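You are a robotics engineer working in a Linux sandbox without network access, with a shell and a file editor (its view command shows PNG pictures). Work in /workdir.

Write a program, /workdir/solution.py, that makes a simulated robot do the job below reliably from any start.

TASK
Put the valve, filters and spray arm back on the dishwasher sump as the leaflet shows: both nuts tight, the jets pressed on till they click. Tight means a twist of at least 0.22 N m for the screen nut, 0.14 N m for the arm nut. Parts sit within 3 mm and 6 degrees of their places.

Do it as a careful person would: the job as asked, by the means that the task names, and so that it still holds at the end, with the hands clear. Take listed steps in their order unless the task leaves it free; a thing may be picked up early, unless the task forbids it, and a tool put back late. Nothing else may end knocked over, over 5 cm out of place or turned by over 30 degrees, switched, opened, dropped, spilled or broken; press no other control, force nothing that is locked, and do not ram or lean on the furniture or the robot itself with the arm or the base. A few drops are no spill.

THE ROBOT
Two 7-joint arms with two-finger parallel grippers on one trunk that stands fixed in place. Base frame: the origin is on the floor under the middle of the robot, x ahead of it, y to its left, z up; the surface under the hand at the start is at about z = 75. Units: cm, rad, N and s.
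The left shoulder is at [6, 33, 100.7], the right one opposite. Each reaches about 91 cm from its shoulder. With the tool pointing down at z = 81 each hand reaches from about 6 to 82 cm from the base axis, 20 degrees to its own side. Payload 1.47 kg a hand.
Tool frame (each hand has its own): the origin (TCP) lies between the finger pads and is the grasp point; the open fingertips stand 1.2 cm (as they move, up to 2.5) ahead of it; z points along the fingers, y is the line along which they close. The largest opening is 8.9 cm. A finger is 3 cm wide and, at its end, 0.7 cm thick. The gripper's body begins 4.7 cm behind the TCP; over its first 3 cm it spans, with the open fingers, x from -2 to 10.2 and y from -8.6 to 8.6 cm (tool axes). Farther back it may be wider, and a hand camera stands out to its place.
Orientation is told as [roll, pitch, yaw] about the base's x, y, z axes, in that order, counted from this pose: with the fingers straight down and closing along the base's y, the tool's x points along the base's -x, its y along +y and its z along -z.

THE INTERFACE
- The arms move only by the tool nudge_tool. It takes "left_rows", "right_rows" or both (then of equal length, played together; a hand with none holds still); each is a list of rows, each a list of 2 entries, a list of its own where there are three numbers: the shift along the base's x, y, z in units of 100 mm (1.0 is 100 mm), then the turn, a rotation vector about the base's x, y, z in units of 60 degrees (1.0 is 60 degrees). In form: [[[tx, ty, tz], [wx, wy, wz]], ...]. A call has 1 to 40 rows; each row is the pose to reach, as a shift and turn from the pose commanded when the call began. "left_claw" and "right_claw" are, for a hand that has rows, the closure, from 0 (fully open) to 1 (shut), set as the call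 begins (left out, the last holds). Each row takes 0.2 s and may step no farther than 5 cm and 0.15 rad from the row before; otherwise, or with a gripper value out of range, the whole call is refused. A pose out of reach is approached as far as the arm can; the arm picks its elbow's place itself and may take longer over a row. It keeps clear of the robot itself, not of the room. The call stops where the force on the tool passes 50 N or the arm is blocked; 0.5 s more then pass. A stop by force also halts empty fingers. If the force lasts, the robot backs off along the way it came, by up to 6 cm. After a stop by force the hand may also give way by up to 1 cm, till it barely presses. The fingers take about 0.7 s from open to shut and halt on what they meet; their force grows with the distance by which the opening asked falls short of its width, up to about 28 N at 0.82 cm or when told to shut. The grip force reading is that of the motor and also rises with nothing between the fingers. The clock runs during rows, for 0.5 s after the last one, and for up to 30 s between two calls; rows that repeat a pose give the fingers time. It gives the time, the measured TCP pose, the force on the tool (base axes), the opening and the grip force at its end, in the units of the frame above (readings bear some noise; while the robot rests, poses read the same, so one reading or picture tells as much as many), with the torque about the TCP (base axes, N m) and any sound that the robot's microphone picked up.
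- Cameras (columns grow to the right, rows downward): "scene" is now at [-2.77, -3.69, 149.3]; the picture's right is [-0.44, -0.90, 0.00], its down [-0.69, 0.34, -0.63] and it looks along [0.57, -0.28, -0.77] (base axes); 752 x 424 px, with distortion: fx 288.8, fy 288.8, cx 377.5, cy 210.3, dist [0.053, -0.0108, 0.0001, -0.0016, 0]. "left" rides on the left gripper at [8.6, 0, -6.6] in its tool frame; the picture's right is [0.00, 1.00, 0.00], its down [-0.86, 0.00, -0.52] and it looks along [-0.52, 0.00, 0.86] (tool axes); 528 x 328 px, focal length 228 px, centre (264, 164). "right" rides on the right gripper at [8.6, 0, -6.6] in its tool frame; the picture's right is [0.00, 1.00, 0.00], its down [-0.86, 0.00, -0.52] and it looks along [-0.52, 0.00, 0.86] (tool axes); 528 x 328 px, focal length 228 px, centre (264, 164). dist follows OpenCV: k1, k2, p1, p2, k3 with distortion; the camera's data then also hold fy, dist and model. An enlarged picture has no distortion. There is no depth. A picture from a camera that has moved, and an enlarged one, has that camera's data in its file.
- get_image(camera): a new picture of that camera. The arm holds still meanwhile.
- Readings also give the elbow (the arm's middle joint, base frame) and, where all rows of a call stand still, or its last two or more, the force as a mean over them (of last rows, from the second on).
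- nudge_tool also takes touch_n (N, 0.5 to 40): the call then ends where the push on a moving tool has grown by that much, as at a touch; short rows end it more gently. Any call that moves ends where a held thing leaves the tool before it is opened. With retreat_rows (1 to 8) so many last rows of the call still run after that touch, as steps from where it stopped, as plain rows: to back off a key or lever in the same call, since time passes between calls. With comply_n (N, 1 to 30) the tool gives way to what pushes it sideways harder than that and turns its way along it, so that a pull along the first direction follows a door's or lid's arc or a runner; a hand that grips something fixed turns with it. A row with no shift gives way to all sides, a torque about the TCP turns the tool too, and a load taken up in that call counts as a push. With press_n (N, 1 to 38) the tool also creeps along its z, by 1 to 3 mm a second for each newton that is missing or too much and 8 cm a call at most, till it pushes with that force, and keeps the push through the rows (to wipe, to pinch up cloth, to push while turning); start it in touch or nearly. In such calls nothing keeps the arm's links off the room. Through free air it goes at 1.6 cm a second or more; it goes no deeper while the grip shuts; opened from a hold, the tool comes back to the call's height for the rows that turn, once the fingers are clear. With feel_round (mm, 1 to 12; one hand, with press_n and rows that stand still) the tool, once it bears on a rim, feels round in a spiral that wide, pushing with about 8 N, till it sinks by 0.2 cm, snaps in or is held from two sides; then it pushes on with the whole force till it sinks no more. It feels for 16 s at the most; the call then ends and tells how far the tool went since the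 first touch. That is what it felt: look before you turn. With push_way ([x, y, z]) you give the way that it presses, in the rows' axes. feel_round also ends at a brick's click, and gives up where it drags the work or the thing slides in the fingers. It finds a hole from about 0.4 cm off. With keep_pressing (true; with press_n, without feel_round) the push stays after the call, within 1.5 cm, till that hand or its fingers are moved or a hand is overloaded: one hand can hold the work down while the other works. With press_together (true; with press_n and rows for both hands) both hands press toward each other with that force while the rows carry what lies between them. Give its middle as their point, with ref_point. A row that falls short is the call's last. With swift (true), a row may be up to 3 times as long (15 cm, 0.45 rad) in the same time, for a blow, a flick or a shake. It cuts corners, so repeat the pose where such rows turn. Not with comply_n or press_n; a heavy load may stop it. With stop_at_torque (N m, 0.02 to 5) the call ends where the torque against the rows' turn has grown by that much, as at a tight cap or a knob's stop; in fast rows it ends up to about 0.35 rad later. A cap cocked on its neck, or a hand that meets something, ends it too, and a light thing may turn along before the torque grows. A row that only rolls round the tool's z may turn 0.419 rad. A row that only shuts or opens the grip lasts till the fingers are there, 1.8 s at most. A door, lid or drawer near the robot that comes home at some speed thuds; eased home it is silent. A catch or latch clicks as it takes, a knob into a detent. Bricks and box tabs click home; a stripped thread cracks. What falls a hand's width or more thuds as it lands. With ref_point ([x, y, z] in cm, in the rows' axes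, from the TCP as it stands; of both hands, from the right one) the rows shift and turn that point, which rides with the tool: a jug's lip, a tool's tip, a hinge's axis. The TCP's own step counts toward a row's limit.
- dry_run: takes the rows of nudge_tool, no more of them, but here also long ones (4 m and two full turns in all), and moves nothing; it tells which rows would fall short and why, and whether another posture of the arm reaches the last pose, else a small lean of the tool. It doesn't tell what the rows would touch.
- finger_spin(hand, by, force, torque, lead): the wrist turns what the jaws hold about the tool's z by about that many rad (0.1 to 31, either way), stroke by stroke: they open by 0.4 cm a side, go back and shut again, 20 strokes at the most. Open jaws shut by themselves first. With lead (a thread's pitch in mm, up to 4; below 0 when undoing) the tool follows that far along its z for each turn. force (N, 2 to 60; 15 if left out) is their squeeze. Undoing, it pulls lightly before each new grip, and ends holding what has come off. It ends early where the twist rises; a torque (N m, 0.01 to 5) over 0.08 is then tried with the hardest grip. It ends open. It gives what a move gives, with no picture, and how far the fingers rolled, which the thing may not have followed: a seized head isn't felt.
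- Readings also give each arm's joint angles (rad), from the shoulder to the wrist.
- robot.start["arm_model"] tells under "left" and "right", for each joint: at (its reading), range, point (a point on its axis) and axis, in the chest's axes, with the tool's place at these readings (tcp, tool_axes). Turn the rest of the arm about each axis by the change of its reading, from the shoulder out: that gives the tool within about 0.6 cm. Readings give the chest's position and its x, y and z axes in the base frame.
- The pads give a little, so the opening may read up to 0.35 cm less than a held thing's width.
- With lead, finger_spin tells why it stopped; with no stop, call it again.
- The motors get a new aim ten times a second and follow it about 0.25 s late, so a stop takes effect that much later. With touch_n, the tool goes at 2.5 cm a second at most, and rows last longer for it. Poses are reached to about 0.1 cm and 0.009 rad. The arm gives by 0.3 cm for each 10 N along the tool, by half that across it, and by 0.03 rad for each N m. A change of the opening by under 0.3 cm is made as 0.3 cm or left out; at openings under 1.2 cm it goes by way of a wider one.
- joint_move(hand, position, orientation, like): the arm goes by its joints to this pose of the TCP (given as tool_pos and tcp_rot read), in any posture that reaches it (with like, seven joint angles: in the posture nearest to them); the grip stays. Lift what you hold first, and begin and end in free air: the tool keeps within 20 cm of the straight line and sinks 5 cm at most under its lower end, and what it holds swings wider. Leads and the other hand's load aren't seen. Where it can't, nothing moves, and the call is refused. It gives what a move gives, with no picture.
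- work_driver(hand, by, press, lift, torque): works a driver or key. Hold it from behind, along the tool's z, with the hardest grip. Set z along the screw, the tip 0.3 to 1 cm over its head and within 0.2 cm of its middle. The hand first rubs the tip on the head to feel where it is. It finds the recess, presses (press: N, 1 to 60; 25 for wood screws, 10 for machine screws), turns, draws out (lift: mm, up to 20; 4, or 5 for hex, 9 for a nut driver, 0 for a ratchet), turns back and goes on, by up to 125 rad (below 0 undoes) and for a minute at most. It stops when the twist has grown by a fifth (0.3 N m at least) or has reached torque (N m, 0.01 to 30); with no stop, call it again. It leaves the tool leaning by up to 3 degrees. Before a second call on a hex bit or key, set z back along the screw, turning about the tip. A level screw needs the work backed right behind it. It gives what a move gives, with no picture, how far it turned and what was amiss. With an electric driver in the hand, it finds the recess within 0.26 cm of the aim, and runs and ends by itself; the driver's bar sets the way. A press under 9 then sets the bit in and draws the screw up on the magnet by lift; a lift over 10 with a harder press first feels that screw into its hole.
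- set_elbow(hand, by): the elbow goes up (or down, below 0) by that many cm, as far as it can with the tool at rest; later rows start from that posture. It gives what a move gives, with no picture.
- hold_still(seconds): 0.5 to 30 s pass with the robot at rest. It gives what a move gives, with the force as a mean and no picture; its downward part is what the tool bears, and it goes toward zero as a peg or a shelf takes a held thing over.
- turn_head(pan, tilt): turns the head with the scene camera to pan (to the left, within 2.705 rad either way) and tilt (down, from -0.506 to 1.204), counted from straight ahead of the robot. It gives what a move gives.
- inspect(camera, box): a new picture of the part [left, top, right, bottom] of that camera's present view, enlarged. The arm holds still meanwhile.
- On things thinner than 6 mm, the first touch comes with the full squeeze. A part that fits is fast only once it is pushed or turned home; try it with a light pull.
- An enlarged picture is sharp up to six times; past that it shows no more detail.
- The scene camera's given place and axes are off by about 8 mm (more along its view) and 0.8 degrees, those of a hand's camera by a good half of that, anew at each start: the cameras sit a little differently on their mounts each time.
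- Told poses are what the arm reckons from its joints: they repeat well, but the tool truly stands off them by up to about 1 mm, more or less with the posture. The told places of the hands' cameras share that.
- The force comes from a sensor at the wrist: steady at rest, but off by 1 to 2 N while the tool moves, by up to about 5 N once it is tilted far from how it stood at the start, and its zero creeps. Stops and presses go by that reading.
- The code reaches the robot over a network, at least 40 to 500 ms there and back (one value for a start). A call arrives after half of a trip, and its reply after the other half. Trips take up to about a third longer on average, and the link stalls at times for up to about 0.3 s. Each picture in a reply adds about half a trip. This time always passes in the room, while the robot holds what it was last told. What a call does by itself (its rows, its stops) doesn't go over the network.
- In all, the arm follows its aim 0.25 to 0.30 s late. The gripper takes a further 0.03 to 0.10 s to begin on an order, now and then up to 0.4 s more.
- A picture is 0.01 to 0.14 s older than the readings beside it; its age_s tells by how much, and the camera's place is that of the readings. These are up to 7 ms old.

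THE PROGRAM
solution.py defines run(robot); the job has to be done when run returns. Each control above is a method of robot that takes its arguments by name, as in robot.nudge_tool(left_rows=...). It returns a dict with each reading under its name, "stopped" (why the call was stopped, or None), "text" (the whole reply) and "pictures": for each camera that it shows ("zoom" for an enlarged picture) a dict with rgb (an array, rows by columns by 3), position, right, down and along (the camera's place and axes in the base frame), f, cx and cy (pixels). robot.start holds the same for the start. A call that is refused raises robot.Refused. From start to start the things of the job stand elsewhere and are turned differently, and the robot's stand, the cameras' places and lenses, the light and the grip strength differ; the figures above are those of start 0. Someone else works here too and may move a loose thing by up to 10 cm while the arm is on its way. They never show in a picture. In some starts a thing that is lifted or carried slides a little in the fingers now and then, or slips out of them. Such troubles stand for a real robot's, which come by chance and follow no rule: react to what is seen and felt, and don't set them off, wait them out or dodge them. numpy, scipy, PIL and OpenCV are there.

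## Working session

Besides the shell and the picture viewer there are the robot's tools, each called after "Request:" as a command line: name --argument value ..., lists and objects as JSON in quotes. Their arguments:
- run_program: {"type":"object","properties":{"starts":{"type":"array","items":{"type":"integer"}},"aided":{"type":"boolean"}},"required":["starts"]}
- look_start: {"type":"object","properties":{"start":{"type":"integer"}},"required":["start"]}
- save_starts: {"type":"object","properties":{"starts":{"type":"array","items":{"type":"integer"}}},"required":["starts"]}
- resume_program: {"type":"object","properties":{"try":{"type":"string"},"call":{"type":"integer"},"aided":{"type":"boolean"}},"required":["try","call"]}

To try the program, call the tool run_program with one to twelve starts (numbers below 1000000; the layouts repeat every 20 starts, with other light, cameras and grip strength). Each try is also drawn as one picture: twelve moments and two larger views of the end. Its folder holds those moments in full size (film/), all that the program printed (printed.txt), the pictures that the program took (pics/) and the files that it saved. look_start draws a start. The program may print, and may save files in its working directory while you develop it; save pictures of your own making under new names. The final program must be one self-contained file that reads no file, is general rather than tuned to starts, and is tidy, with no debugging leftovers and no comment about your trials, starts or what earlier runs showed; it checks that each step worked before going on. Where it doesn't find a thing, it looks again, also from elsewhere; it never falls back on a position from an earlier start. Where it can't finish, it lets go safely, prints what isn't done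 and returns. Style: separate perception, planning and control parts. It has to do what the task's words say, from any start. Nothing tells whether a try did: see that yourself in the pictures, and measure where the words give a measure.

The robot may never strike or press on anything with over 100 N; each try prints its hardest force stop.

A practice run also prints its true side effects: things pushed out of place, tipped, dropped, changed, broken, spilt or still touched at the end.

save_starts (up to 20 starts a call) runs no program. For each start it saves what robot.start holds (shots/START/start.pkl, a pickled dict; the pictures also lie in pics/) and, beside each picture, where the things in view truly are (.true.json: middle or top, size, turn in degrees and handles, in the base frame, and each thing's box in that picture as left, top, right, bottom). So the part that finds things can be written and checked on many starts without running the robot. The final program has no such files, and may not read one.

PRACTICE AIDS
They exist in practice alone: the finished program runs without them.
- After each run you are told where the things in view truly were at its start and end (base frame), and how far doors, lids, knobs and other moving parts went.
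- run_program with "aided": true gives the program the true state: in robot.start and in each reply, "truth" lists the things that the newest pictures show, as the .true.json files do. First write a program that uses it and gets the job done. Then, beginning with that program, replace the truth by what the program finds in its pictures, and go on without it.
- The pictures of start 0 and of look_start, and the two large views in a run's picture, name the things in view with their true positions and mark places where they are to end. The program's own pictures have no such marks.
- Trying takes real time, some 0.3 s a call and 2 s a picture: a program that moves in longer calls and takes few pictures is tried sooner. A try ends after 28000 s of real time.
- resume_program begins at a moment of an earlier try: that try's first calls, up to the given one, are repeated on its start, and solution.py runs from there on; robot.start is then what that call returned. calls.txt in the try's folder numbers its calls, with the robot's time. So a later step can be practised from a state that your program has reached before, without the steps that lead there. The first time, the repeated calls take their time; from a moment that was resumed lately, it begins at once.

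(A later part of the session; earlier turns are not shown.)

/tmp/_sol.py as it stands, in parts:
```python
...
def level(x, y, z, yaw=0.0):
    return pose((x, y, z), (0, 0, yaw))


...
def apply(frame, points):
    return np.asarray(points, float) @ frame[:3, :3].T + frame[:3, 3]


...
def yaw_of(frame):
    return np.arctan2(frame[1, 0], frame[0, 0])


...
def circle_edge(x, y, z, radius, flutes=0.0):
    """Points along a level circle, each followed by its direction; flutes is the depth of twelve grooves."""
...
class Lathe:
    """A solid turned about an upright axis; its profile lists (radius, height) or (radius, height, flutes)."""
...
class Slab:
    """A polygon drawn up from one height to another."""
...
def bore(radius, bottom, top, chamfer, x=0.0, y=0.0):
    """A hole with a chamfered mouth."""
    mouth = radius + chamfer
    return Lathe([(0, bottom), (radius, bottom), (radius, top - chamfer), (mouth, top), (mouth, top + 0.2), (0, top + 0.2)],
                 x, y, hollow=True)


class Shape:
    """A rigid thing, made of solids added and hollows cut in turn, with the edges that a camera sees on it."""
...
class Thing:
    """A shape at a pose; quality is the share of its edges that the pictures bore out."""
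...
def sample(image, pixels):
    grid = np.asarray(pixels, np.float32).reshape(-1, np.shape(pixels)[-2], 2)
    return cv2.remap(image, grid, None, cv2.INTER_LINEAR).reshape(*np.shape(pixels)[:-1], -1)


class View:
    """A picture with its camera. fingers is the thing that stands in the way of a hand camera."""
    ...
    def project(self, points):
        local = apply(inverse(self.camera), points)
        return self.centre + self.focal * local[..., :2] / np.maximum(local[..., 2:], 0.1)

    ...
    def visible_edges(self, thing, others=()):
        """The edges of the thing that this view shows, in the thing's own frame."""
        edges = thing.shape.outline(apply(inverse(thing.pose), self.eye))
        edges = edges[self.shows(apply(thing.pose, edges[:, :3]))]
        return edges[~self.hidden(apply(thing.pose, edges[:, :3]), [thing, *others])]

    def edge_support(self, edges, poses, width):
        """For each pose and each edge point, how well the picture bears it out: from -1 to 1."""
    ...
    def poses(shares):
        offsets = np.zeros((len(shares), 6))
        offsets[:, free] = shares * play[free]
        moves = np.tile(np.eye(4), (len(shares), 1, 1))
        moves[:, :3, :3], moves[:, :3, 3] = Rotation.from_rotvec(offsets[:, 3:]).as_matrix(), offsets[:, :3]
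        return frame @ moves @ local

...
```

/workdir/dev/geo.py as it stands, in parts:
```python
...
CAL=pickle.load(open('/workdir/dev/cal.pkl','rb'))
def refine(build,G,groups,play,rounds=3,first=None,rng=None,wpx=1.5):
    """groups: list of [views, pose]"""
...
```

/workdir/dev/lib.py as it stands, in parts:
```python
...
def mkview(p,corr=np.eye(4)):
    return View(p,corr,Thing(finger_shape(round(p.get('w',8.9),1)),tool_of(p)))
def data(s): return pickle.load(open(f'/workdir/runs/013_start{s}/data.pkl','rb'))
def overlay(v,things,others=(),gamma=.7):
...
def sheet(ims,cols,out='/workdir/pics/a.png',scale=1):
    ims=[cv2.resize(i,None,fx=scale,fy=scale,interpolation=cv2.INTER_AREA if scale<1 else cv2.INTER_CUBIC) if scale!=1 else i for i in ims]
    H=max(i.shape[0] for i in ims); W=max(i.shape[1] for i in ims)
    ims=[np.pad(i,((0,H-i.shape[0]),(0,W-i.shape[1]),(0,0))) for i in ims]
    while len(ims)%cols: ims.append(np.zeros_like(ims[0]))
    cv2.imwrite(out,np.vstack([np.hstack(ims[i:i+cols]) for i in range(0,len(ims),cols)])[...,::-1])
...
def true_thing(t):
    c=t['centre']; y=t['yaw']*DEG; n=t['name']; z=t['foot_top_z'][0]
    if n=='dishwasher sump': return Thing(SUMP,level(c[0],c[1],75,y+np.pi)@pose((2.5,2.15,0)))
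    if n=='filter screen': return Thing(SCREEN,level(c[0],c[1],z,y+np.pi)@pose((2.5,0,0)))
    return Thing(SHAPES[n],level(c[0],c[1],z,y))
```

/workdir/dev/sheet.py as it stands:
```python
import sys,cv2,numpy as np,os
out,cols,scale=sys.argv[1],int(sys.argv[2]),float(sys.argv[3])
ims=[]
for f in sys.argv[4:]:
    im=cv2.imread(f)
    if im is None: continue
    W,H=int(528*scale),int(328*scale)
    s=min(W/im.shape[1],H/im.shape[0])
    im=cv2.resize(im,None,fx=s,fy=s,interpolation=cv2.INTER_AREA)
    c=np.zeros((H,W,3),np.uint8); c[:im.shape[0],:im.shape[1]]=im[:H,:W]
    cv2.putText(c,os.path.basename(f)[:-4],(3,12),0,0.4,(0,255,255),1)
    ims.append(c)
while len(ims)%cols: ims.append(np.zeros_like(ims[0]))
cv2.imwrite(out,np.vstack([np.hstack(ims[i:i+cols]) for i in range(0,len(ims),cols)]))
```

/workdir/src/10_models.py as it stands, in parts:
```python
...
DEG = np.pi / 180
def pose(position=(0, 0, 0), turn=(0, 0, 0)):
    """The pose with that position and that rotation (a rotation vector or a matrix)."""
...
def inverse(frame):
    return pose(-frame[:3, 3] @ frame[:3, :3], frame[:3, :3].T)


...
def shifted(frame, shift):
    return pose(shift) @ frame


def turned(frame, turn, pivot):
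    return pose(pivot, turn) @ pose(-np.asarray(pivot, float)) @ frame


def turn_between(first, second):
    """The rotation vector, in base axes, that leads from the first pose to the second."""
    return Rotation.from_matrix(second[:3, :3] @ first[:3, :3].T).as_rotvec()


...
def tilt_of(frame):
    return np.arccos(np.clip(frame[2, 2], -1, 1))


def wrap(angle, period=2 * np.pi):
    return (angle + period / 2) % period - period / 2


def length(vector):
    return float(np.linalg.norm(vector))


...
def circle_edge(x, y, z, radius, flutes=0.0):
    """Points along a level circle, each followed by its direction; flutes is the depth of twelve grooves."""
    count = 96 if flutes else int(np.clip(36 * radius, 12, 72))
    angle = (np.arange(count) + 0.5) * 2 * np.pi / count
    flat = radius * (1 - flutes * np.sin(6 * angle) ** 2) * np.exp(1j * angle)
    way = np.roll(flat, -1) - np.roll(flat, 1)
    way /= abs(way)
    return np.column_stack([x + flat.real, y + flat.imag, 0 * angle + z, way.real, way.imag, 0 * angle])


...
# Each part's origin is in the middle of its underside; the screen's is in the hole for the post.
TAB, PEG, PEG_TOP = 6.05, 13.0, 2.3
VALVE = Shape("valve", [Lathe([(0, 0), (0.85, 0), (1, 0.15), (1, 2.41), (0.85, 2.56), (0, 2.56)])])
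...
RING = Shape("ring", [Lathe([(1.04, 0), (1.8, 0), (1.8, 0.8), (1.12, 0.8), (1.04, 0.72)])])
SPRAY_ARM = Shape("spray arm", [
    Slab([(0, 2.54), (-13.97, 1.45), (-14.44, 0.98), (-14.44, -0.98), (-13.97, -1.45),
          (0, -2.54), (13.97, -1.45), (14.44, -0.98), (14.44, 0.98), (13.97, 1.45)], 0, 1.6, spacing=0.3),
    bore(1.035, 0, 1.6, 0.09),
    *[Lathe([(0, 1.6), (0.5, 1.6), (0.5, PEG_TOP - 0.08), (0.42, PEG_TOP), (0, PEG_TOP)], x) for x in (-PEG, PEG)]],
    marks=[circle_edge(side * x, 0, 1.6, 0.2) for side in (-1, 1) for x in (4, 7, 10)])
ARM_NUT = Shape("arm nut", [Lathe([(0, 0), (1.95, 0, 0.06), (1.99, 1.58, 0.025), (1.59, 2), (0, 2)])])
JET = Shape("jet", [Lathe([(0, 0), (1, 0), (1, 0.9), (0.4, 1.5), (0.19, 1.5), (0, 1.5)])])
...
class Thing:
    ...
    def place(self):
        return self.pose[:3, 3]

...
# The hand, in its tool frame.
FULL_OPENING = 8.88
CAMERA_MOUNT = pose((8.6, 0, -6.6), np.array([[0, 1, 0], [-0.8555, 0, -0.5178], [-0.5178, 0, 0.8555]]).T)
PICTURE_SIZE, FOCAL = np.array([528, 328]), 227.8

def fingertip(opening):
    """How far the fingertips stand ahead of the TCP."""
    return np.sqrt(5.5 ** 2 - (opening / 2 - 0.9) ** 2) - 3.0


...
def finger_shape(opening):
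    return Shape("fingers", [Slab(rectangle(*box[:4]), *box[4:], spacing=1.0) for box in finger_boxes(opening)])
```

View /workdir/pics/a.png

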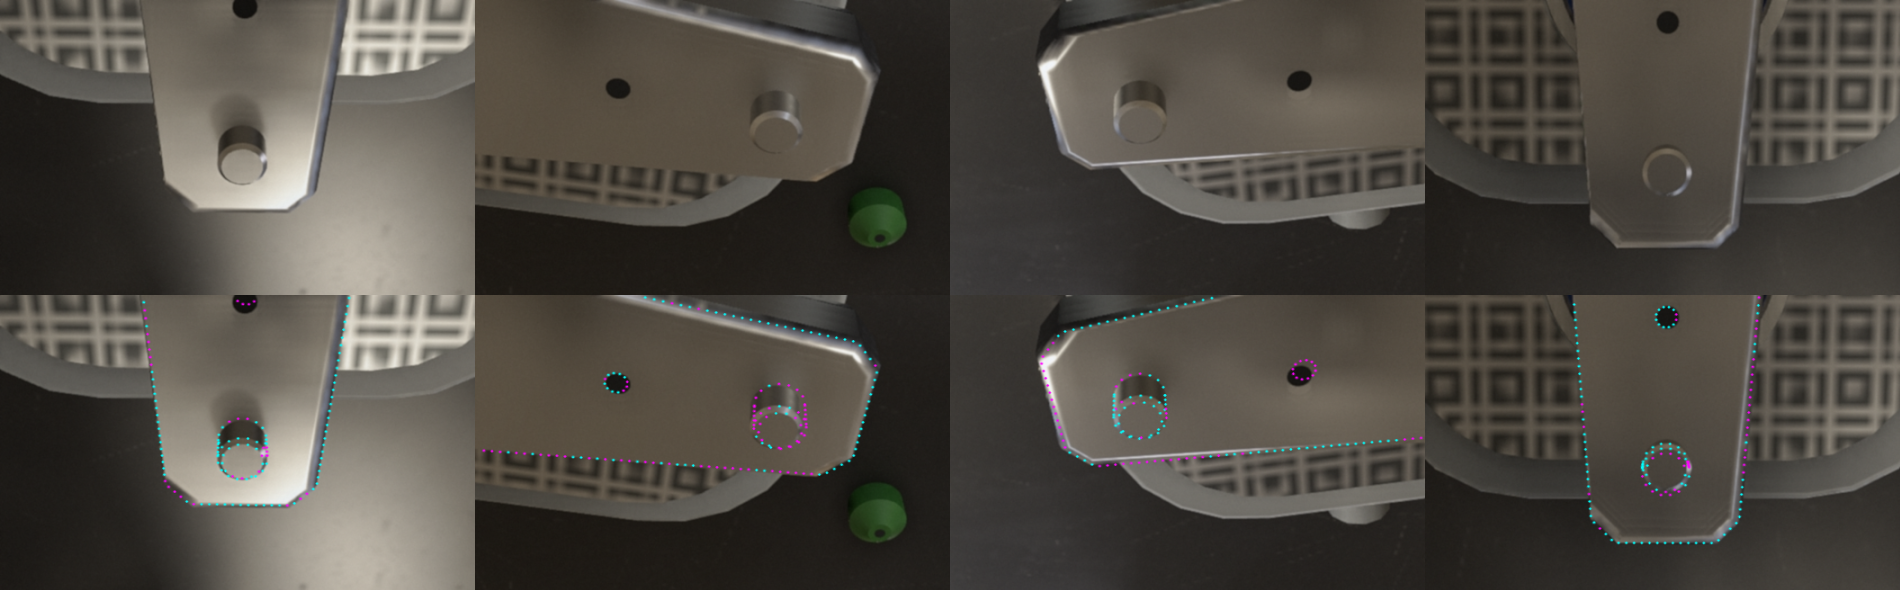

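```bash
cd /workdir; cat > dev/t6.py <<'E'
exec(open('/workdir/dev/geo.py').read())
def load(f,s=5,w=8.9):
    p=pickle.load(open(f,'rb')); p.setdefault('w',w); return mkview(p,CAL[s][0])
groups=[[[load(f'runs/014_start5/peg{i}.pkl')],level(64.68,-30.0,84.05)] for i in range(4)]
def out(w0,w1,l,c): return [(0,w0),(-l+c,w1),(-l,w1-c),(-l,-w1+c),(-l+c,-w1),(0,-w0),(l-c,-w1),(l,-w1+c),(l,w1-c),(l-c,w1)]
pegs=lambda g:[Lathe([(0,1.6),(g['pr'],1.6),(g['pr'],g['pt']-.09),(g['pr']-.09,g['pt']),(0,g['pt'])],x) for x in(-g['p'],g['p'])]
dots=[circle_edge(s*k,0,1.6,.2) for s in(-1,1) for k in(4,7,10)]
b=lambda g: Shape('n',[Slab(out(2.6,1.5,14.5,.47),0,1.6,drawn=False),*pegs(g)],marks=dots)
G=dict(p=13.,pr=.45,pt=2.3)
sh=refine(b,G,groups,[.1,.1,.03,0,0,.02],first=[.3,.5,.1,0,0,.05],rounds=4)
for g in groups: print(g[1][:3,3],yaw_of(g[1]),apply(g[1],(-13,0,2.3)))
ims=[]
for g in groups:
    v=g[0][0]
    for z in(1.6,):
        a=(np.arange(450)+.5)/90; X,Y=np.meshgrid(-14.8+a,2.5-a); P=apply(g[1],np.stack([X,Y,0*X+z],-1))
        im=sample(v.rgb,v.project(P)).copy()
        for k in range(-4,5): 
            y=int((2.5-k*.5)*90); im[y,::6]=(255,0,0)
        for k in range(10):
            x=int((.3+k*.5)*90); im[::6,x]=(255,0,0)
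        ims.append(im)
sheet([overlay(g[0][0],[Thing(sh,g[1])],gamma=1)[:,39:489] for g in groups]+ims,4,scale=1.05)
E
python3 dev/t6.py
```

```text
quality [0.58 0.43 0.53 0.44]
0 {'p': 12.979, 'pr': 0.443, 'pt': 2.316}
quality [0.55 0.45 0.46 0.48]
1 {'p': 12.968, 'pr': 0.447, 'pt': 2.33}
quality [0.58 0.43 0.52 0.47]
2 {'p': 12.964, 'pr': 0.449, 'pt': 2.328}
quality [0.58 0.43 0.53 0.47]
3 {'p': 12.963, 'pr': 0.451, 'pt': 2.322}
[ 64.788 -30.047  84.058] -0.004784699415729745 [ 51.788 -29.985  86.358]
[ 64.78  -29.934  84.038] 0.005447126957272622 [ 51.78  -30.005  86.338]
[ 64.78  -30.029  84.109] -0.007801993111056689 [ 51.78  -29.927  86.409]
[ 64.642 -29.837  83.955] 0.014518098141384543 [ 51.643 -30.026  86.255]
```

View /workdir/pics/a.png

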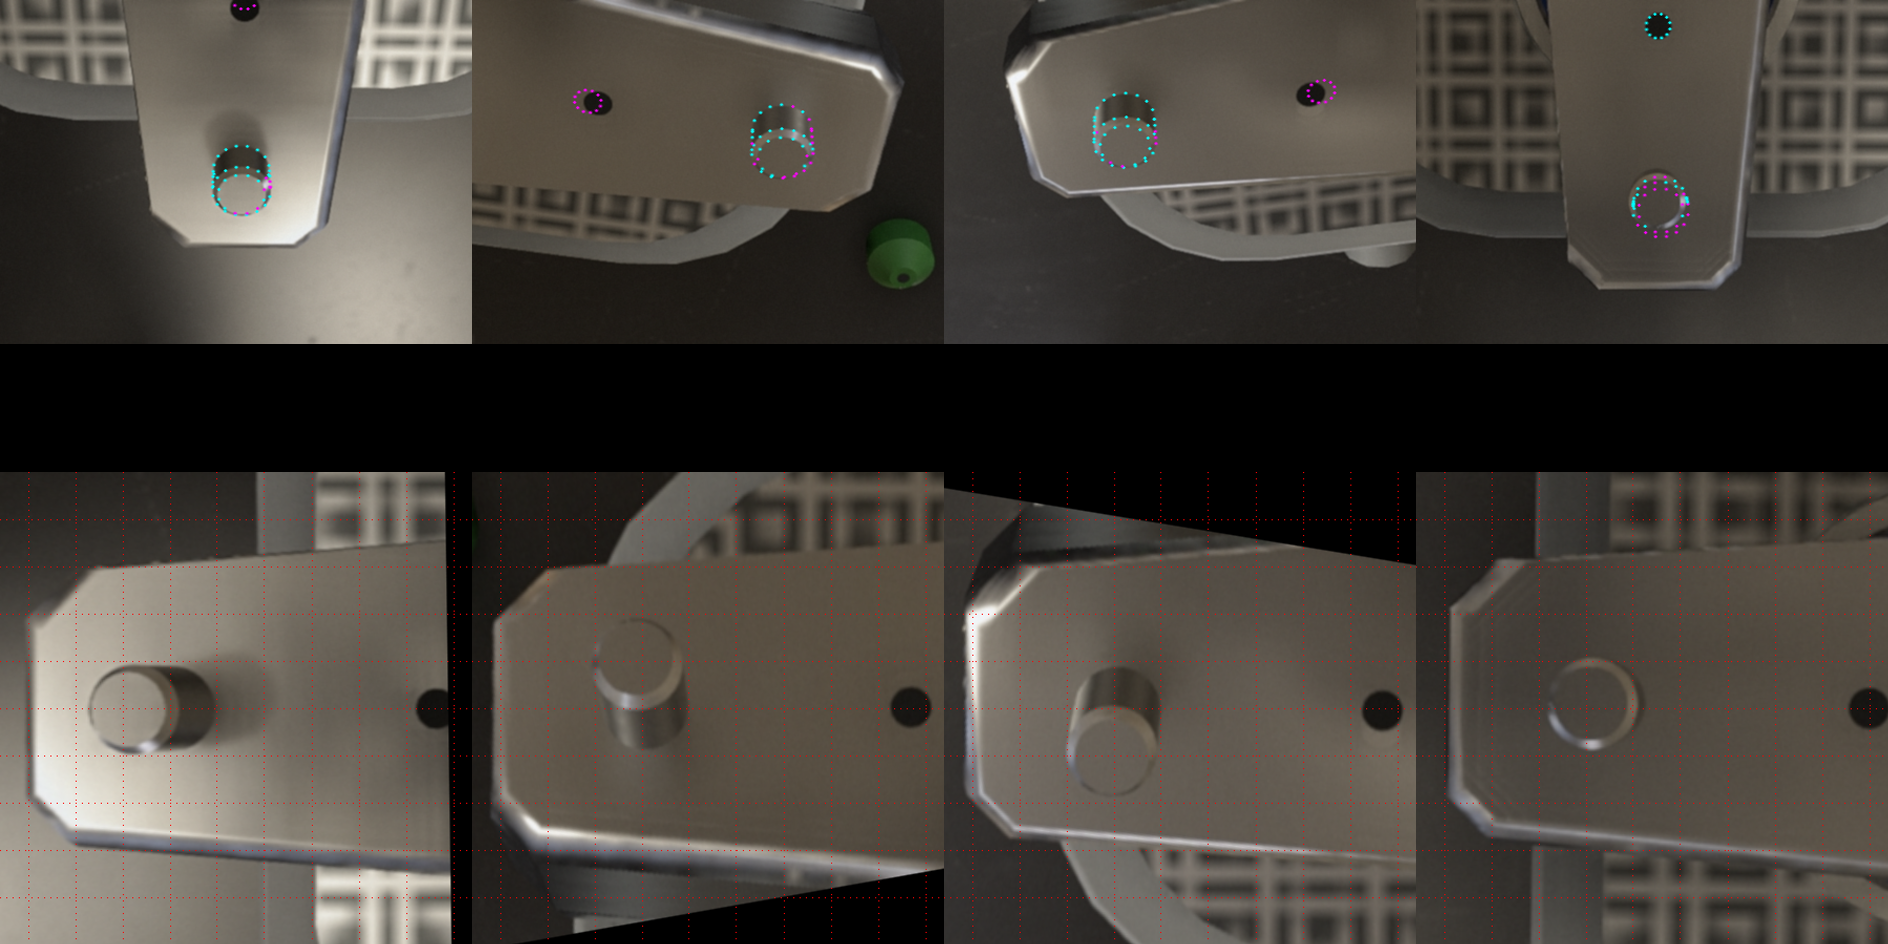

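```bash
cd /workdir; cat > dev/t6.py <<'E'
exec(open('/workdir/dev/geo.py').read())
def load(f,s=5,w=8.9):
    p=pickle.load(open(f,'rb')); p.setdefault('w',w); return mkview(p,CAL[s][0])
groups=[[[load(f'runs/014_start5/peg{i}.pkl')],level(64.6,-30.0,84.05)] for i in range(4)]
D=data(5); P=[true_thing(t) for t in D['truth'] if t['name']=='spray arm'][0].pose
groups+=[[[load(f'runs/006_start5/arm{i}.pkl')],P] for i in range(3)]
def out(w0,w1,l,c): return [(0,w0),(-l+c,w1),(-l,w1-c),(-l,-w1+c),(-l+c,-w1),(0,-w0),(l-c,-w1),(l,-w1+c),(l,w1-c),(l-c,w1)]
pegs=lambda g:[Lathe([(0,1.6),(g['pr'],1.6),(g['pr'],g['pt']-.09),(g['pr']-.09,g['pt']),(0,g['pt'])],x) for x in(-g['p'],g['p'])]
dots=[circle_edge(s*k,0,1.6,.2) for s in(-1,1) for k in(4,7,10)]
b=lambda g: Shape('n',[Slab(out(g['w0'],g['w1'],g['l'],g['c']),0,g['zt'],.3),Slab(out(2.4,1.35,14.3,.5),0,1.6,drawn=False),bore(1.035,0,1.6,.09),*pegs(g)],marks=dots)
G=dict(p=12.8,pr=.45,pt=2.3,w0=2.6,w1=1.55,l=14.5,c=.55,zt=1.47)
sh=refine(b,G,groups,[.1,.1,.03,0,0,.02],first=[.3,.5,.1,0,0,.05],rounds=4,rng=dict(zt=.06))
for g in groups: print(g[1][:3,3],yaw_of(g[1]),apply(g[1],(-12.8,0,2.3)))
sheet([overlay(g[0][0],[Thing(sh,g[1])],gamma=1)[:,39:489] for g in groups],4,scale=1.05)
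E
python3 dev/t6.py
```

```text
quality [0.41 0.45 0.5  0.44 0.67 0.62 0.53]
0 {'p': 12.809, 'pr': 0.442, 'pt': 2.318, 'w0': 2.53, 'w1': 1.485, 'l': 14.441, 'c': 0.506, 'zt': 1.486}
quality [0.61 0.53 0.55 0.57 0.79 0.62 0.67]
1 {'p': 12.808, 'pr': 0.449, 'pt': 2.31, 'w0': 2.556, 'w1': 1.467, 'l': 14.441, 'c': 0.483, 'zt': 1.491}
quality [0.63 0.54 0.62 0.57 0.79 0.67 0.72]
2 {'p': 12.807, 'pr': 0.452, 'pt': 2.307, 'w0': 2.567, 'w1': 1.466, 'l': 14.441, 'c': 0.481, 'zt': 1.5}
quality [0.64 0.55 0.63 0.59 0.79 0.68 0.73]
3 {'p': 12.807, 'pr': 0.454, 'pt': 2.308, 'w0': 2.57, 'w1': 1.467, 'l': 14.438, 'c': 0.487, 'zt': 1.508}
[ 64.596 -30.066  84.025] -0.005748626539255627 [ 51.796 -29.992  86.325]
[ 64.621 -29.891  84.059] 0.009224805817408015 [ 51.822 -30.009  86.359]
[ 64.622 -30.098  84.108] -0.012477952720861545 [ 51.823 -29.939  86.408]
[ 64.634 -30.033  84.018] -0.005303894996979013 [ 51.835 -29.965  86.318]
[ 66.785 -15.283  74.946] -3.0907019684237755 [ 79.568 -14.632  77.246]
[ 66.771 -15.33   74.931] -3.097065007228762 [ 79.559 -14.76   77.231]
[ 66.764 -15.343  75.026] -3.097548407281514 [ 79.551 -14.78   77.326]
```

View /workdir/pics/a.png

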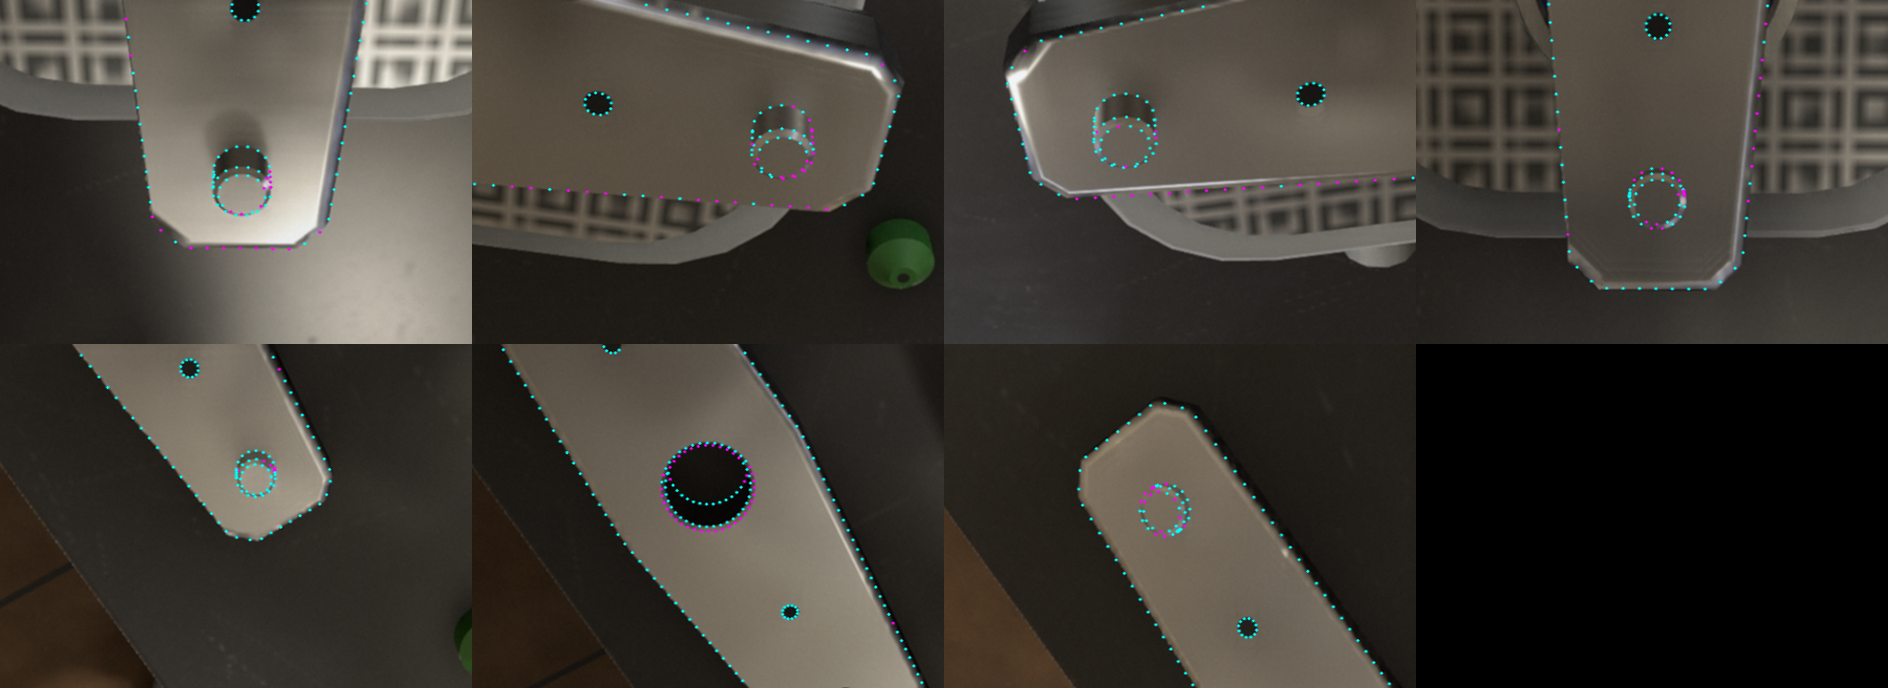

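```bash
cd /workdir; python3 - <<'E'
s=open('src/10_models.py').read()
a=s.index('SPRAY_ARM = Shape('); b=s.index('ARM_NUT = Shape(')
s=s[:a]+'''SPRAY_ARM = Shape("spray arm", [
    Slab([(0, 2.56), (-13.95, 1.46), (-14.43, 0.98), (-14.43, -0.98), (-13.95, -1.46),
          (0, -2.56), (13.95, -1.46), (14.43, -0.98), (14.43, 0.98), (13.95, 1.46)], 0, 1.55, spacing=0.3),
    Lathe([(0, 0), (1.035, 0), (1.035, 1.58), (0, 2)], hollow=True),
    *[Lathe([(0, 1.5), (0.45, 1.6), (0.45, PEG_TOP - 0.09), (0.36, PEG_TOP), (0, PEG_TOP)], x) for x in (-PEG, PEG)]],
    marks=[circle_edge(side * x, 0, 1.6, 0.2) for side in (-1, 1) for x in (4, 7, 10)])
'''+s[b:]
s=s.replace('TAB, PEG, PEG_TOP = 6.05, 13.0, 2.3','TAB, PEG, PEG_TOP = 6.05, 12.8, 2.3')
s=s.replace('int(np.clip(36 * radius, 12, 72))','int(np.clip(36 * radius, 20, 72))')
s=s.replace('''def fingertip(opening):''','''def tool_pose(position, yaw=np.pi, lean=0.0):
    """The tool pointing down, then leaning about its closing axis.

    At a yaw of pi the camera is on the side away from the robot; a lean above zero lifts the camera.
    """
    return pose(position, Rotation.from_euler("xyz", (0, lean, yaw)).as_matrix() @ TOOL_DOWN)


def fingertip(opening):''')
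s=s.replace('FULL_OPENING = 8.88\n','TOOL_DOWN = np.diag([-1.0, 1.0, -1.0])\nFULL_OPENING = 8.88\n')
open('src/10_models.py','w').write(s)
E
cat > src/30_arm.py <<'E'

# ======================================================================================
# Planning: postures, room for the hand, grasps and routes
# ======================================================================================

class ArmModel:
    """Forward and inverse kinematics of the right arm."""

    def __init__(self, start):
        model = start["arm_model"]["right"]
        chest = pose(start["chest position"], np.array(start["chest axes"]).T)
        self.home, self.limits = np.array(model["at"]), np.array(model["range"])
        self.points = apply(chest, model["point"])
        self.axes = np.array(model["axis"]) @ chest[:3, :3].T
        self.axes /= np.linalg.norm(self.axes, axis=1, keepdims=True)
        self.tool = chest @ pose(model["tcp"], Rotation.from_matrix(np.array(model["tool_axes"]).T).as_matrix())

    def forward(self, joints):
        """The tool's pose, and a point and the direction of each joint's axis."""
        frame, points, axes = np.eye(4), [], []
        for point, axis, angle in zip(self.points, self.axes, joints - self.home):
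            points.append(apply(frame, point))
            axes.append(frame[:3, :3] @ axis)
            frame = frame @ turned(np.eye(4), axis * angle, point)
        return frame @ self.tool, np.array(points), np.array(axes)

    def posture(self, goal):
        """Joint angles that reach the goal with the elbow up and off the joints' limits, or None."""
        heading = np.arctan2(*(goal[1::-1, 3] - self.points[0, 1::-1]))
        yaw = np.arctan2(-goal[0, 1], goal[1, 1])
        joints = np.array([heading, 0.4, 0, 1.3, 0, 1.0, wrap(np.pi + heading - yaw)])
        for _ in range(60):
            tool, points, axes = self.forward(joints)
            error = np.r_[goal[:3, 3] - tool[:3, 3], 20 * cv2.Rodrigues(goal[:3, :3] @ tool[:3, :3].T)[0].ravel()]
            jacobian = np.vstack([np.cross(axes, tool[:3, 3] - points).T, 20 * axes.T])
            solver = jacobian.T @ np.linalg.inv(jacobian @ jacobian.T + (0.05 + 0.3 * length(error)) * np.eye(6))
            unswivel = -0.5 * joints * (np.arange(7) == 2)
            step = solver @ error + unswivel - solver @ jacobian @ unswivel
            joints = np.clip(joints + step / max(1, abs(step).max() / 0.4), self.limits[:, 0] + 0.04, self.limits[:, 1] - 0.04)
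            if length(error) < 0.02 and abs(step).max() < 0.005:
                return joints
        return None
E
cat > src/40_control.py <<'E'

# ======================================================================================
# Control: the hand, its camera and its guarded moves
# ======================================================================================

def told_pose(reply, side):
    return pose(reply[side + "_tool_pos"], Rotation.from_euler("xyz", reply[side + "_tcp_rot"]).as_matrix() @ TOOL_DOWN)


def between(start, goal, step):
    """Poses from the start to the goal, at most step cm and one row's turn apart."""
    shift, turn = goal[:3, 3] - start[:3, 3], turn_between(start, goal)
    count = max(1, int(np.ceil(max(length(shift) / step, length(turn) / 0.12))))
    return [shifted(turned(start, turn * k / count, start[:3, 3]), shift * k / count) for k in range(1, count + 1)]


def rows_from(start, poses):
    return [[((goal[:3, 3] - start[:3, 3]) / 10).tolist(), (turn_between(start, goal) / (60 * DEG)).tolist()] for goal in poses]


class Hand:
    """The right hand. pose is where it was measured to be, aim where it was last told to be."""

    def __init__(self, robot):
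        self.robot = robot
        self.arm = ArmModel(robot.start)
        self.correction = np.eye(4)
        self._read(robot.start)

    def _read(self, reply, aim=None):
        self.reply = reply
        self.pose = told_pose(reply, "right")
        self.joints = np.array(reply["right_joint angles"])
        self.opening = reply["right_opening"]
        self.force = np.array(reply["right_ft_force"])
        self.torque = np.array(reply["right_wrist_torque"])
        arrived = aim is not None and not reply.get("stopped") and length(aim[:3, 3] - self.pose[:3, 3]) < 0.5
        self.aim = aim if arrived else self.pose
        return arrived

    def follow(self, poses, opening=None, **options):
        """Play the poses as rows; true if the hand got to the last one."""
        if opening is not None:
            options["right_claw"] = float(np.clip(1 - opening / FULL_OPENING, 0, 1))
        for first in range(0, len(poses), 40):
            part = poses[first:first + 40]
            if not self._read(self.robot.nudge_tool(right_rows=rows_from(self.aim, part), **options), part[-1]):
                return False
        return True

    def move(self, goal, step=3.0, **options):
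        return self.follow(between(self.aim, goal, step), **options)

    def shift(self, shift, step=3.0, **options):
        return self.move(shifted(self.aim, shift), step, **options)

    def set_opening(self, opening):
        self.follow([self.aim] * 4, opening)

    def swing(self, goal, posture):
        """Go to the goal by the joints."""
        angles = Rotation.from_matrix(goal[:3, :3] @ TOOL_DOWN).as_euler("xyz")
        try:
            reply = self.robot.joint_move(hand="right", position=goal[:3, 3].tolist(), orientation=angles.tolist(),
                                          like=posture.tolist())
        except self.robot.Refused:
            return False
        return self._read(reply, goal)

    def fingers(self):
        return Thing(finger_shape(round(self.opening, 1)), self.pose)

    def look(self, points=None, margin=0.5):
        """A picture; given points, it is enlarged to show them with that many cm around them."""
        if points is None:
            picture = self.robot.get_image(camera="right")["pictures"]["right"]
        else:
            local = apply(inverse(self.pose @ CAMERA_MOUNT @ self.correction), np.atleast_2d(points))
            depth = np.maximum(local[:, 2:], 2)
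            pixels = PICTURE_SIZE / 2 + FOCAL * local[:, :2] / depth
            low = np.clip((pixels - FOCAL * margin / depth).min(0), 0, PICTURE_SIZE)
            high = np.clip((pixels + FOCAL * margin / depth).max(0), 0, PICTURE_SIZE)
            size = PICTURE_SIZE * np.clip(((high - low) / PICTURE_SIZE).max(), 1 / 6, 1)
            corner = np.clip((low + high - size) / 2, 0, PICTURE_SIZE - size)
            picture = self.robot.inspect(camera="right", box=np.r_[corner, corner + size].tolist())["pictures"]["zoom"]
        return View(picture, self.correction, self.fingers())
E
cat > dev/dbg.py <<'E'

# ---------------- dev helpers ----------------
import pickle, time, os
np.set_printoptions(precision=3,suppress=True,linewidth=170)
def overlay(v,things,others=(),gamma=.7):
    im=(255*(v.rgb/255)**gamma).astype(np.uint8).copy()
    for t in things:
        e=v.visible_edges(t,[o for o in list(others)+list(things) if o is not t])
        if not len(e): continue
        s=v.edge_support(e,t.pose[None],1.5)[0]
        for u,q in zip(v.project(apply(t.pose,e[:,:3])),s):
            cv2.circle(im,tuple(np.round(u*16).astype(int)),13,(0,255,255) if q>.4 else (255,0,255),-1,cv2.LINE_AA,4)
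    return im
def snap(name,v,things=(),others=()): cv2.imwrite(name+'.png',overlay(v,things,others)[...,::-1])
def say(H,tag):
    o=H.reply
    extra=[l for l in o['text'].split('\n') if not l.startswith(('left','right','chest','head','time_s'))]
    print(tag,o['time_s'],H.pose[:3,3],'F',H.force,'T',H.torque,'w',H.opening,o['right_grip_force'],extra or '')
def tr(robot,*names):
    o=robot.get_image(camera='right')
    print('   ',[(t['name'],t['centre'],t['yaw'],t['tilt']) for t in o['truth'] if t['name'] in names])
def resumed(robot,s):
    robot.start['arm_model']=pickle.load(open(f'/workdir/shots/{s}/start.pkl','rb'))['arm_model']
    H=Hand(robot); H.correction=pickle.load(open('/workdir/dev/cal.pkl','rb'))[s][0]; return H
def sw(H,goal):
    ok=H.swing(goal,H.arm.posture(goal))
    if not ok: say(H,'swing failed')
E
cat > dev/x6.py <<'E'
def pickjet(H,xy,tips=.3):
    H.move(shifted(H.aim,(0,0,96-H.aim[2,3])),opening=3.6)
    sw(H,tool_pose((*xy,96))); H.move(tool_pose((*xy,83)))
    jet=Thing(JET,level(*xy,75)); v=H.look(jet.middle,2.2); jet=fit(jet,[v],[1,1,.05,0,0,0]); print('jet',jet.place,jet.quality)
    g=tool_pose((*jet.place[:2],75+tips+fingertip(2)))
    H.move(shifted(g,(0,0,2))); H.move(g,1,touch_n=5); H.set_opening(0); say(H,'grip')
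    grip=inverse(H.pose)@jet.pose
    H.shift((0,0,15)); return grip
def hover(H,grip,arm,side,tag):
    peg=apply(arm.pose,(side*PEG,0,PEG_TOP))
    goal=tool_pose((0,0,0)); goal=shifted(goal,peg+[0,0,1.6]-(goal@grip)[:3,3])
    sw(H,shifted(goal,(0,0,3))); H.move(goal)
    jet=Thing(JET,H.pose@grip); v=H.look([jet.middle,peg,apply(arm.pose,(side*10,0,1.6))],1.2)
    j2=fit(jet,[v],[.4,.1,.3,.02,.15,0],axes=H.pose[:3,:3]); print('in hand',j2.place-jet.place,tilt_of(j2.pose),j2.quality)
    a2=fit(arm,[v],[.15,.1,.05,0,0,.06],[j2],pivot=arm.place); peg=apply(a2.pose,(side*PEG,0,PEG_TOP)); print('peg',peg,a2.quality)
    snap(tag,v,[j2,a2])
    return inverse(H.pose)@j2.pose,a2,peg
def run(robot):
    H=resumed(robot,5)
    grip=pickjet(H,(40.02,-13.1))
    arm=Thing(SPRAY_ARM,level(64.62,-30,84.05))
    grip,arm,peg=hover(H,grip,arm,-1,'hov0')
    H.shift(peg+[0,0,.2]-(H.aim@grip)[:3,3]); say(H,'over')
    for i in range(16):
        H.follow([shifted(H.aim,(0,0,-.1)),shifted(H.aim,(0,0,-.2))]); say(H,f'down {(H.pose@grip)[2,3]-peg[2]:.2f}')
        if i%3==2: v=H.look(peg+[1,0,0],3); snap(f'd{i:02d}',v); tr(robot,'spray jet','spray arm')
        if 'click' in H.reply['text'] or H.force[2]>26: break
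    H.set_opening(3.2); H.shift((0,0,4)); tr(robot,'spray jet','spray arm','dishwasher sump'); snap('end',H.look(peg+[1,0,0],3))
E
cat src/*.py dev/dbg.py dev/x6.py > solution.py
```

```text
(no output)
```

Request:
resume_program --try "runs/011_start5" --call 200 --aided true

```text
start 5: the program ran to its end; ended at 553 s after 42 calls; force stops 0; side effects: none; picture: runs/015_start5/film.png
truly, at the start (base frame, cm): check valve middle [37.5, -18.4, 76.3], turned -58.0 degrees; filter screen middle [84.4, -32.8, 75.9], turned -84.0 degrees; fine filter middle [44.4, -27.7, 77.8], turned 112.0 degrees; coarse filter middle [33.9, -24.4, 78.0], turned 159.0 degrees; thrust ring middle [36.4, -36.2, 75.4], turned -120.0 degrees; spray arm middle [66.6, -15.4, 76.1], turned -177.0 degrees; thrust ring middle [23.2, -10.5, 75.4], turned -38.0 degrees; screen nut middle [38.8, -54.2, 75.9], turned 24.0 degrees; arm nut middle [50.2, -46.8, 76.0], turned -95.0 degrees; spray jet middle [39.9, -13.1, 75.7], turned -92.0 degrees; spray jet middle [45.8, -19.1, 75.7], turned -43.0 degrees; dishwasher leaflet middle [68.0, -61.9, 88.3], turned 178.0 degrees; dishwasher sump middle [62.0, -32.2, 81.4], turned -180.0 degrees
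truly, at the end (base frame, cm): filter screen middle [62.1, -30.0, 82.1], turned 180.0 degrees; fine filter middle [55.8, -30.0, 79.4], turned 142.0 degrees; coarse filter middle [55.7, -30.1, 80.2], turned 180.0 degrees; spray arm middle [64.5, -30.0, 85.2], turned 179.0 degrees; screen nut middle [64.5, -30.0, 82.4], turned -114.0 degrees; spray jet middle [52.2, -30.1, 86.8], turned -92.0 degrees; spray jet middle [45.8, -19.1, 75.7], turned -43.0 degrees; dishwasher sump middle [62.0, -32.1, 81.4], turned -180.0 degrees; dishwasher leaflet middle [68.0, -61.9, 88.3], turned 178.0 degrees
29.991  86.328] 0.6445779204368591
over 523.8 [ 51.97 -29.92  89.45] F [0.1 0.  0.2] T [ 0.01 -0.01  0.01] w 1.99 28.3 
down 0.00 525.0 [ 51.92 -30.02  89.27] F [-0.2  0.   0.5] T [ 0.01 -0.06  0.  ] w 1.99 27.9 
down -0.19 526.3 [ 51.95 -29.99  89.08] F [-0.5  0.   0.5] T [ 0.02 -0.06  0.01] w 1.99 27.6 
down -0.38 527.5 [ 51.95 -29.99  88.89] F [-0.1 -0.3  0.7] T [0.07 0.   0.01] w 1.99 27.6 
    [('spray arm', [64.5, -30.0, 85.3], 178.0, 2), ('spray jet', [51.8, -30.0, 86.8], -92.0, 2), ('spray jet', [45.8, -19.1, 75.7], -43.0, 0)]
down -0.58 529.6 [ 51.95 -30.    88.69] F [-0.6 -0.3  0.8] T [ 0.07 -0.09  0.  ] w 1.99 28.6 
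down -0.73 530.9 [ 51.97 -29.98  88.54] F [-0.1  0.   1.3] T [0.02 0.01 0.01] w 1.99 27.8 
down -0.80 532.1 [ 51.99 -29.96  88.47] F [-1.2  0.2  3.9] T [0.01 0.01 0.  ] w 1.99 28.0 
    [('spray arm', [64.5, -30.0, 85.3], 178.0, 4), ('spray jet', [51.8, -30.0, 86.4], -92.0, 2), ('spray jet', [45.8, -19.1, 75.7], -43.0, 0)]
down -0.83 534.2 [ 51.99 -29.94  88.44] F [-2.5  0.1  6.5] T [0.03 0.07 0.02] w 1.99 28.1 
down -0.85 535.5 [ 52.   -29.91  88.42] F [-4.3  0.2 10.3] T [0.03 0.13 0.03] w 1.99 28.6 
down -0.87 536.7 [ 51.99 -29.95  88.4 ] F [-5.   0.4 13.4] T [0.09 0.12 0.03] w 1.99 27.8 
    [('spray arm', [64.5, -30.0, 85.3], 178.0, 4), ('spray jet', [51.8, -29.9, 86.3], -92.0, 2), ('spray jet', [45.8, -19.1, 75.7], -43.0, 0)]
down -0.94 538.8 [ 52.03 -29.96  88.33] F [-6.   0.3 16. ] T [0.1  0.14 0.04] w 1.99 28.5 
down -0.96 540.1 [ 52.06 -29.93  88.31] F [-5.9  0.  18.1] T [0.09 0.17 0.04] w 1.99 27.7 
down -1.07 541.3 [ 52.14 -29.9   88.2 ] F [-6.3 -0.4 20.2] T [0.14 0.17 0.05] w 2.04 27.6 
    [('spray arm', [64.5, -30.0, 85.3], 178.0, 4), ('spray jet', [52.0, -29.9, 86.3], -90.0, 7), ('spray jet', [45.8, -19.1, 75.7], -43.0, 0)]
down -1.20 543.4 [ 52.28 -29.89  88.07] F [-4.5  0.7 20.1] T [0.15 0.16 0.03] w 2.04 27.9 
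down -1.40 544.7 [ 52.38 -29.89  87.87] F [ 0.3  0.4 17.8] T [0.14 0.15 0.01] w 1.99 28.2 
down -1.63 545.9 [ 52.45 -29.88  87.64] F [ 2.   0.1 16.9] T [0.13 0.05 0.  ] w 1.99 27.6 
    [('spray arm', [64.5, -30.0, 85.3], 178.0, 4), ('spray jet', [52.3, -29.9, 86.1], -90.0, 32), ('spray jet', [45.8, -19.1, 75.7], -43.0, 0)]
down -1.74 548.0 [ 52.49 -29.94  87.53] F [-1.5 -0.5 20.4] T [ 0.09 -0.06 -0.01] w 1.99 27.7 
    [('spray arm', [64.5, -30.0, 85.2], 179.0, 0), ('spray jet', [52.2, -30.1, 86.8], -92.0, 29), ('spray jet', [45.8, -19.1, 75.7], -43.0, 0), ('dishwasher sump', [62.0, -32.1, 81.4], -180.0, 0)]
```

```bash
cd /workdir; r=$(ls -d runs/* | tail -1); cat $r/printed.txt; python3 dev/sheet.py pics/a.png 3 1.1 $r/hov0.png $r/d*.png $r/end.png
```

```text
jet [ 40.06  -13.121  75.015] 0.860424816608429
grip 515.8 [ 40.06 -13.15  77.79] F [ 0.2 -0.1  0.6] T [0.04 0.02 0.03] w 1.99 28.1 
in hand [-0.113 -0.027 -0.165] 0.009217352786950704 0.7079670429229736
peg [ 51.802 -29.991  86.328] 0.6445779204368591
over 523.8 [ 51.97 -29.92  89.45] F [0.1 0.  0.2] T [ 0.01 -0.01  0.01] w 1.99 28.3 
down 0.00 525.0 [ 51.92 -30.02  89.27] F [-0.2  0.   0.5] T [ 0.01 -0.06  0.  ] w 1.99 27.9 
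down -0.19 526.3 [ 51.95 -29.99  89.08] F [-0.5  0.   0.5] T [ 0.02 -0.06  0.01] w 1.99 27.6 
down -0.38 527.5 [ 51.95 -29.99  88.89] F [-0.1 -0.3  0.7] T [0.07 0.   0.01] w 1.99 27.6 
    [('spray arm', [64.5, -30.0, 85.3], 178.0, 2), ('spray jet', [51.8, -30.0, 86.8], -92.0, 2), ('spray jet', [45.8, -19.1, 75.7], -43.0, 0)]
down -0.58 529.6 [ 51.95 -30.    88.69] F [-0.6 -0.3  0.8] T [ 0.07 -0.09  0.  ] w 1.99 28.6 
down -0.73 530.9 [ 51.97 -29.98  88.54] F [-0.1  0.   1.3] T [0.02 0.01 0.01] w 1.99 27.8 
down -0.80 532.1 [ 51.99 -29.96  88.47] F [-1.2  0.2  3.9] T [0.01 0.01 0.  ] w 1.99 28.0 
    [('spray arm', [64.5, -30.0, 85.3], 178.0, 4), ('spray jet', [51.8, -30.0, 86.4], -92.0, 2), ('spray jet', [45.8, -19.1, 75.7], -43.0, 0)]
down -0.83 534.2 [ 51.99 -29.94  88.44] F [-2.5  0.1  6.5] T [0.03 0.07 0.02] w 1.99 28.1 
down -0.85 535.5 [ 52.   -29.91  88.42] F [-4.3  0.2 10.3] T [0.03 0.13 0.03] w 1.99 28.6 
down -0.87 536.7 [ 51.99 -29.95  88.4 ] F [-5.   0.4 13.4] T [0.09 0.12 0.03] w 1.99 27.8 
    [('spray arm', [64.5, -30.0, 85.3], 178.0, 4), ('spray jet', [51.8, -29.9, 86.3], -92.0, 2), ('spray jet', [45.8, -19.1, 75.7], -43.0, 0)]
down -0.94 538.8 [ 52.03 -29.96  88.33] F [-6.   0.3 16. ] T [0.1  0.14 0.04] w 1.99 28.5 
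down -0.96 540.1 [ 52.06 -29.93  88.31] F [-5.9  0.  18.1] T [0.09 0.17 0.04] w 1.99 27.7 
down -1.07 541.3 [ 52.14 -29.9   88.2 ] F [-6.3 -0.4 20.2] T [0.14 0.17 0.05] w 2.04 27.6 
    [('spray arm', [64.5, -30.0, 85.3], 178.0, 4), ('spray jet', [52.0, -29.9, 86.3], -90.0, 7), ('spray jet', [45.8, -19.1, 75.7], -43.0, 0)]
down -1.20 543.4 [ 52.28 -29.89  88.07] F [-4.5  0.7 20.1] T [0.15 0.16 0.03] w 2.04 27.9 
down -1.40 544.7 [ 52.38 -29.89  87.87] F [ 0.3  0.4 17.8] T [0.14 0.15 0.01] w 1.99 28.2 
down -1.63 545.9 [ 52.45 -29.88  87.64] F [ 2.   0.1 16.9] T [0.13 0.05 0.  ] w 1.99 27.6 
    [('spray arm', [64.5, -30.0, 85.3], 178.0, 4), ('spray jet', [52.3, -29.9, 86.1], -90.0, 32), ('spray jet', [45.8, -19.1, 75.7], -43.0, 0)]
down -1.74 548.0 [ 52.49 -29.94  87.53] F [-1.5 -0.5 20.4] T [ 0.09 -0.06 -0.01] w 1.99 27.7 
    [('spray arm', [64.5, -30.0, 85.2], 179.0, 0), ('spray jet', [52.2, -30.1, 86.8], -92.0, 29), ('spray jet', [45.8, -19.1, 75.7], -43.0, 0), ('dishwasher sump', [62.0, -32.1, 81.4], -180.0, 0)]
```

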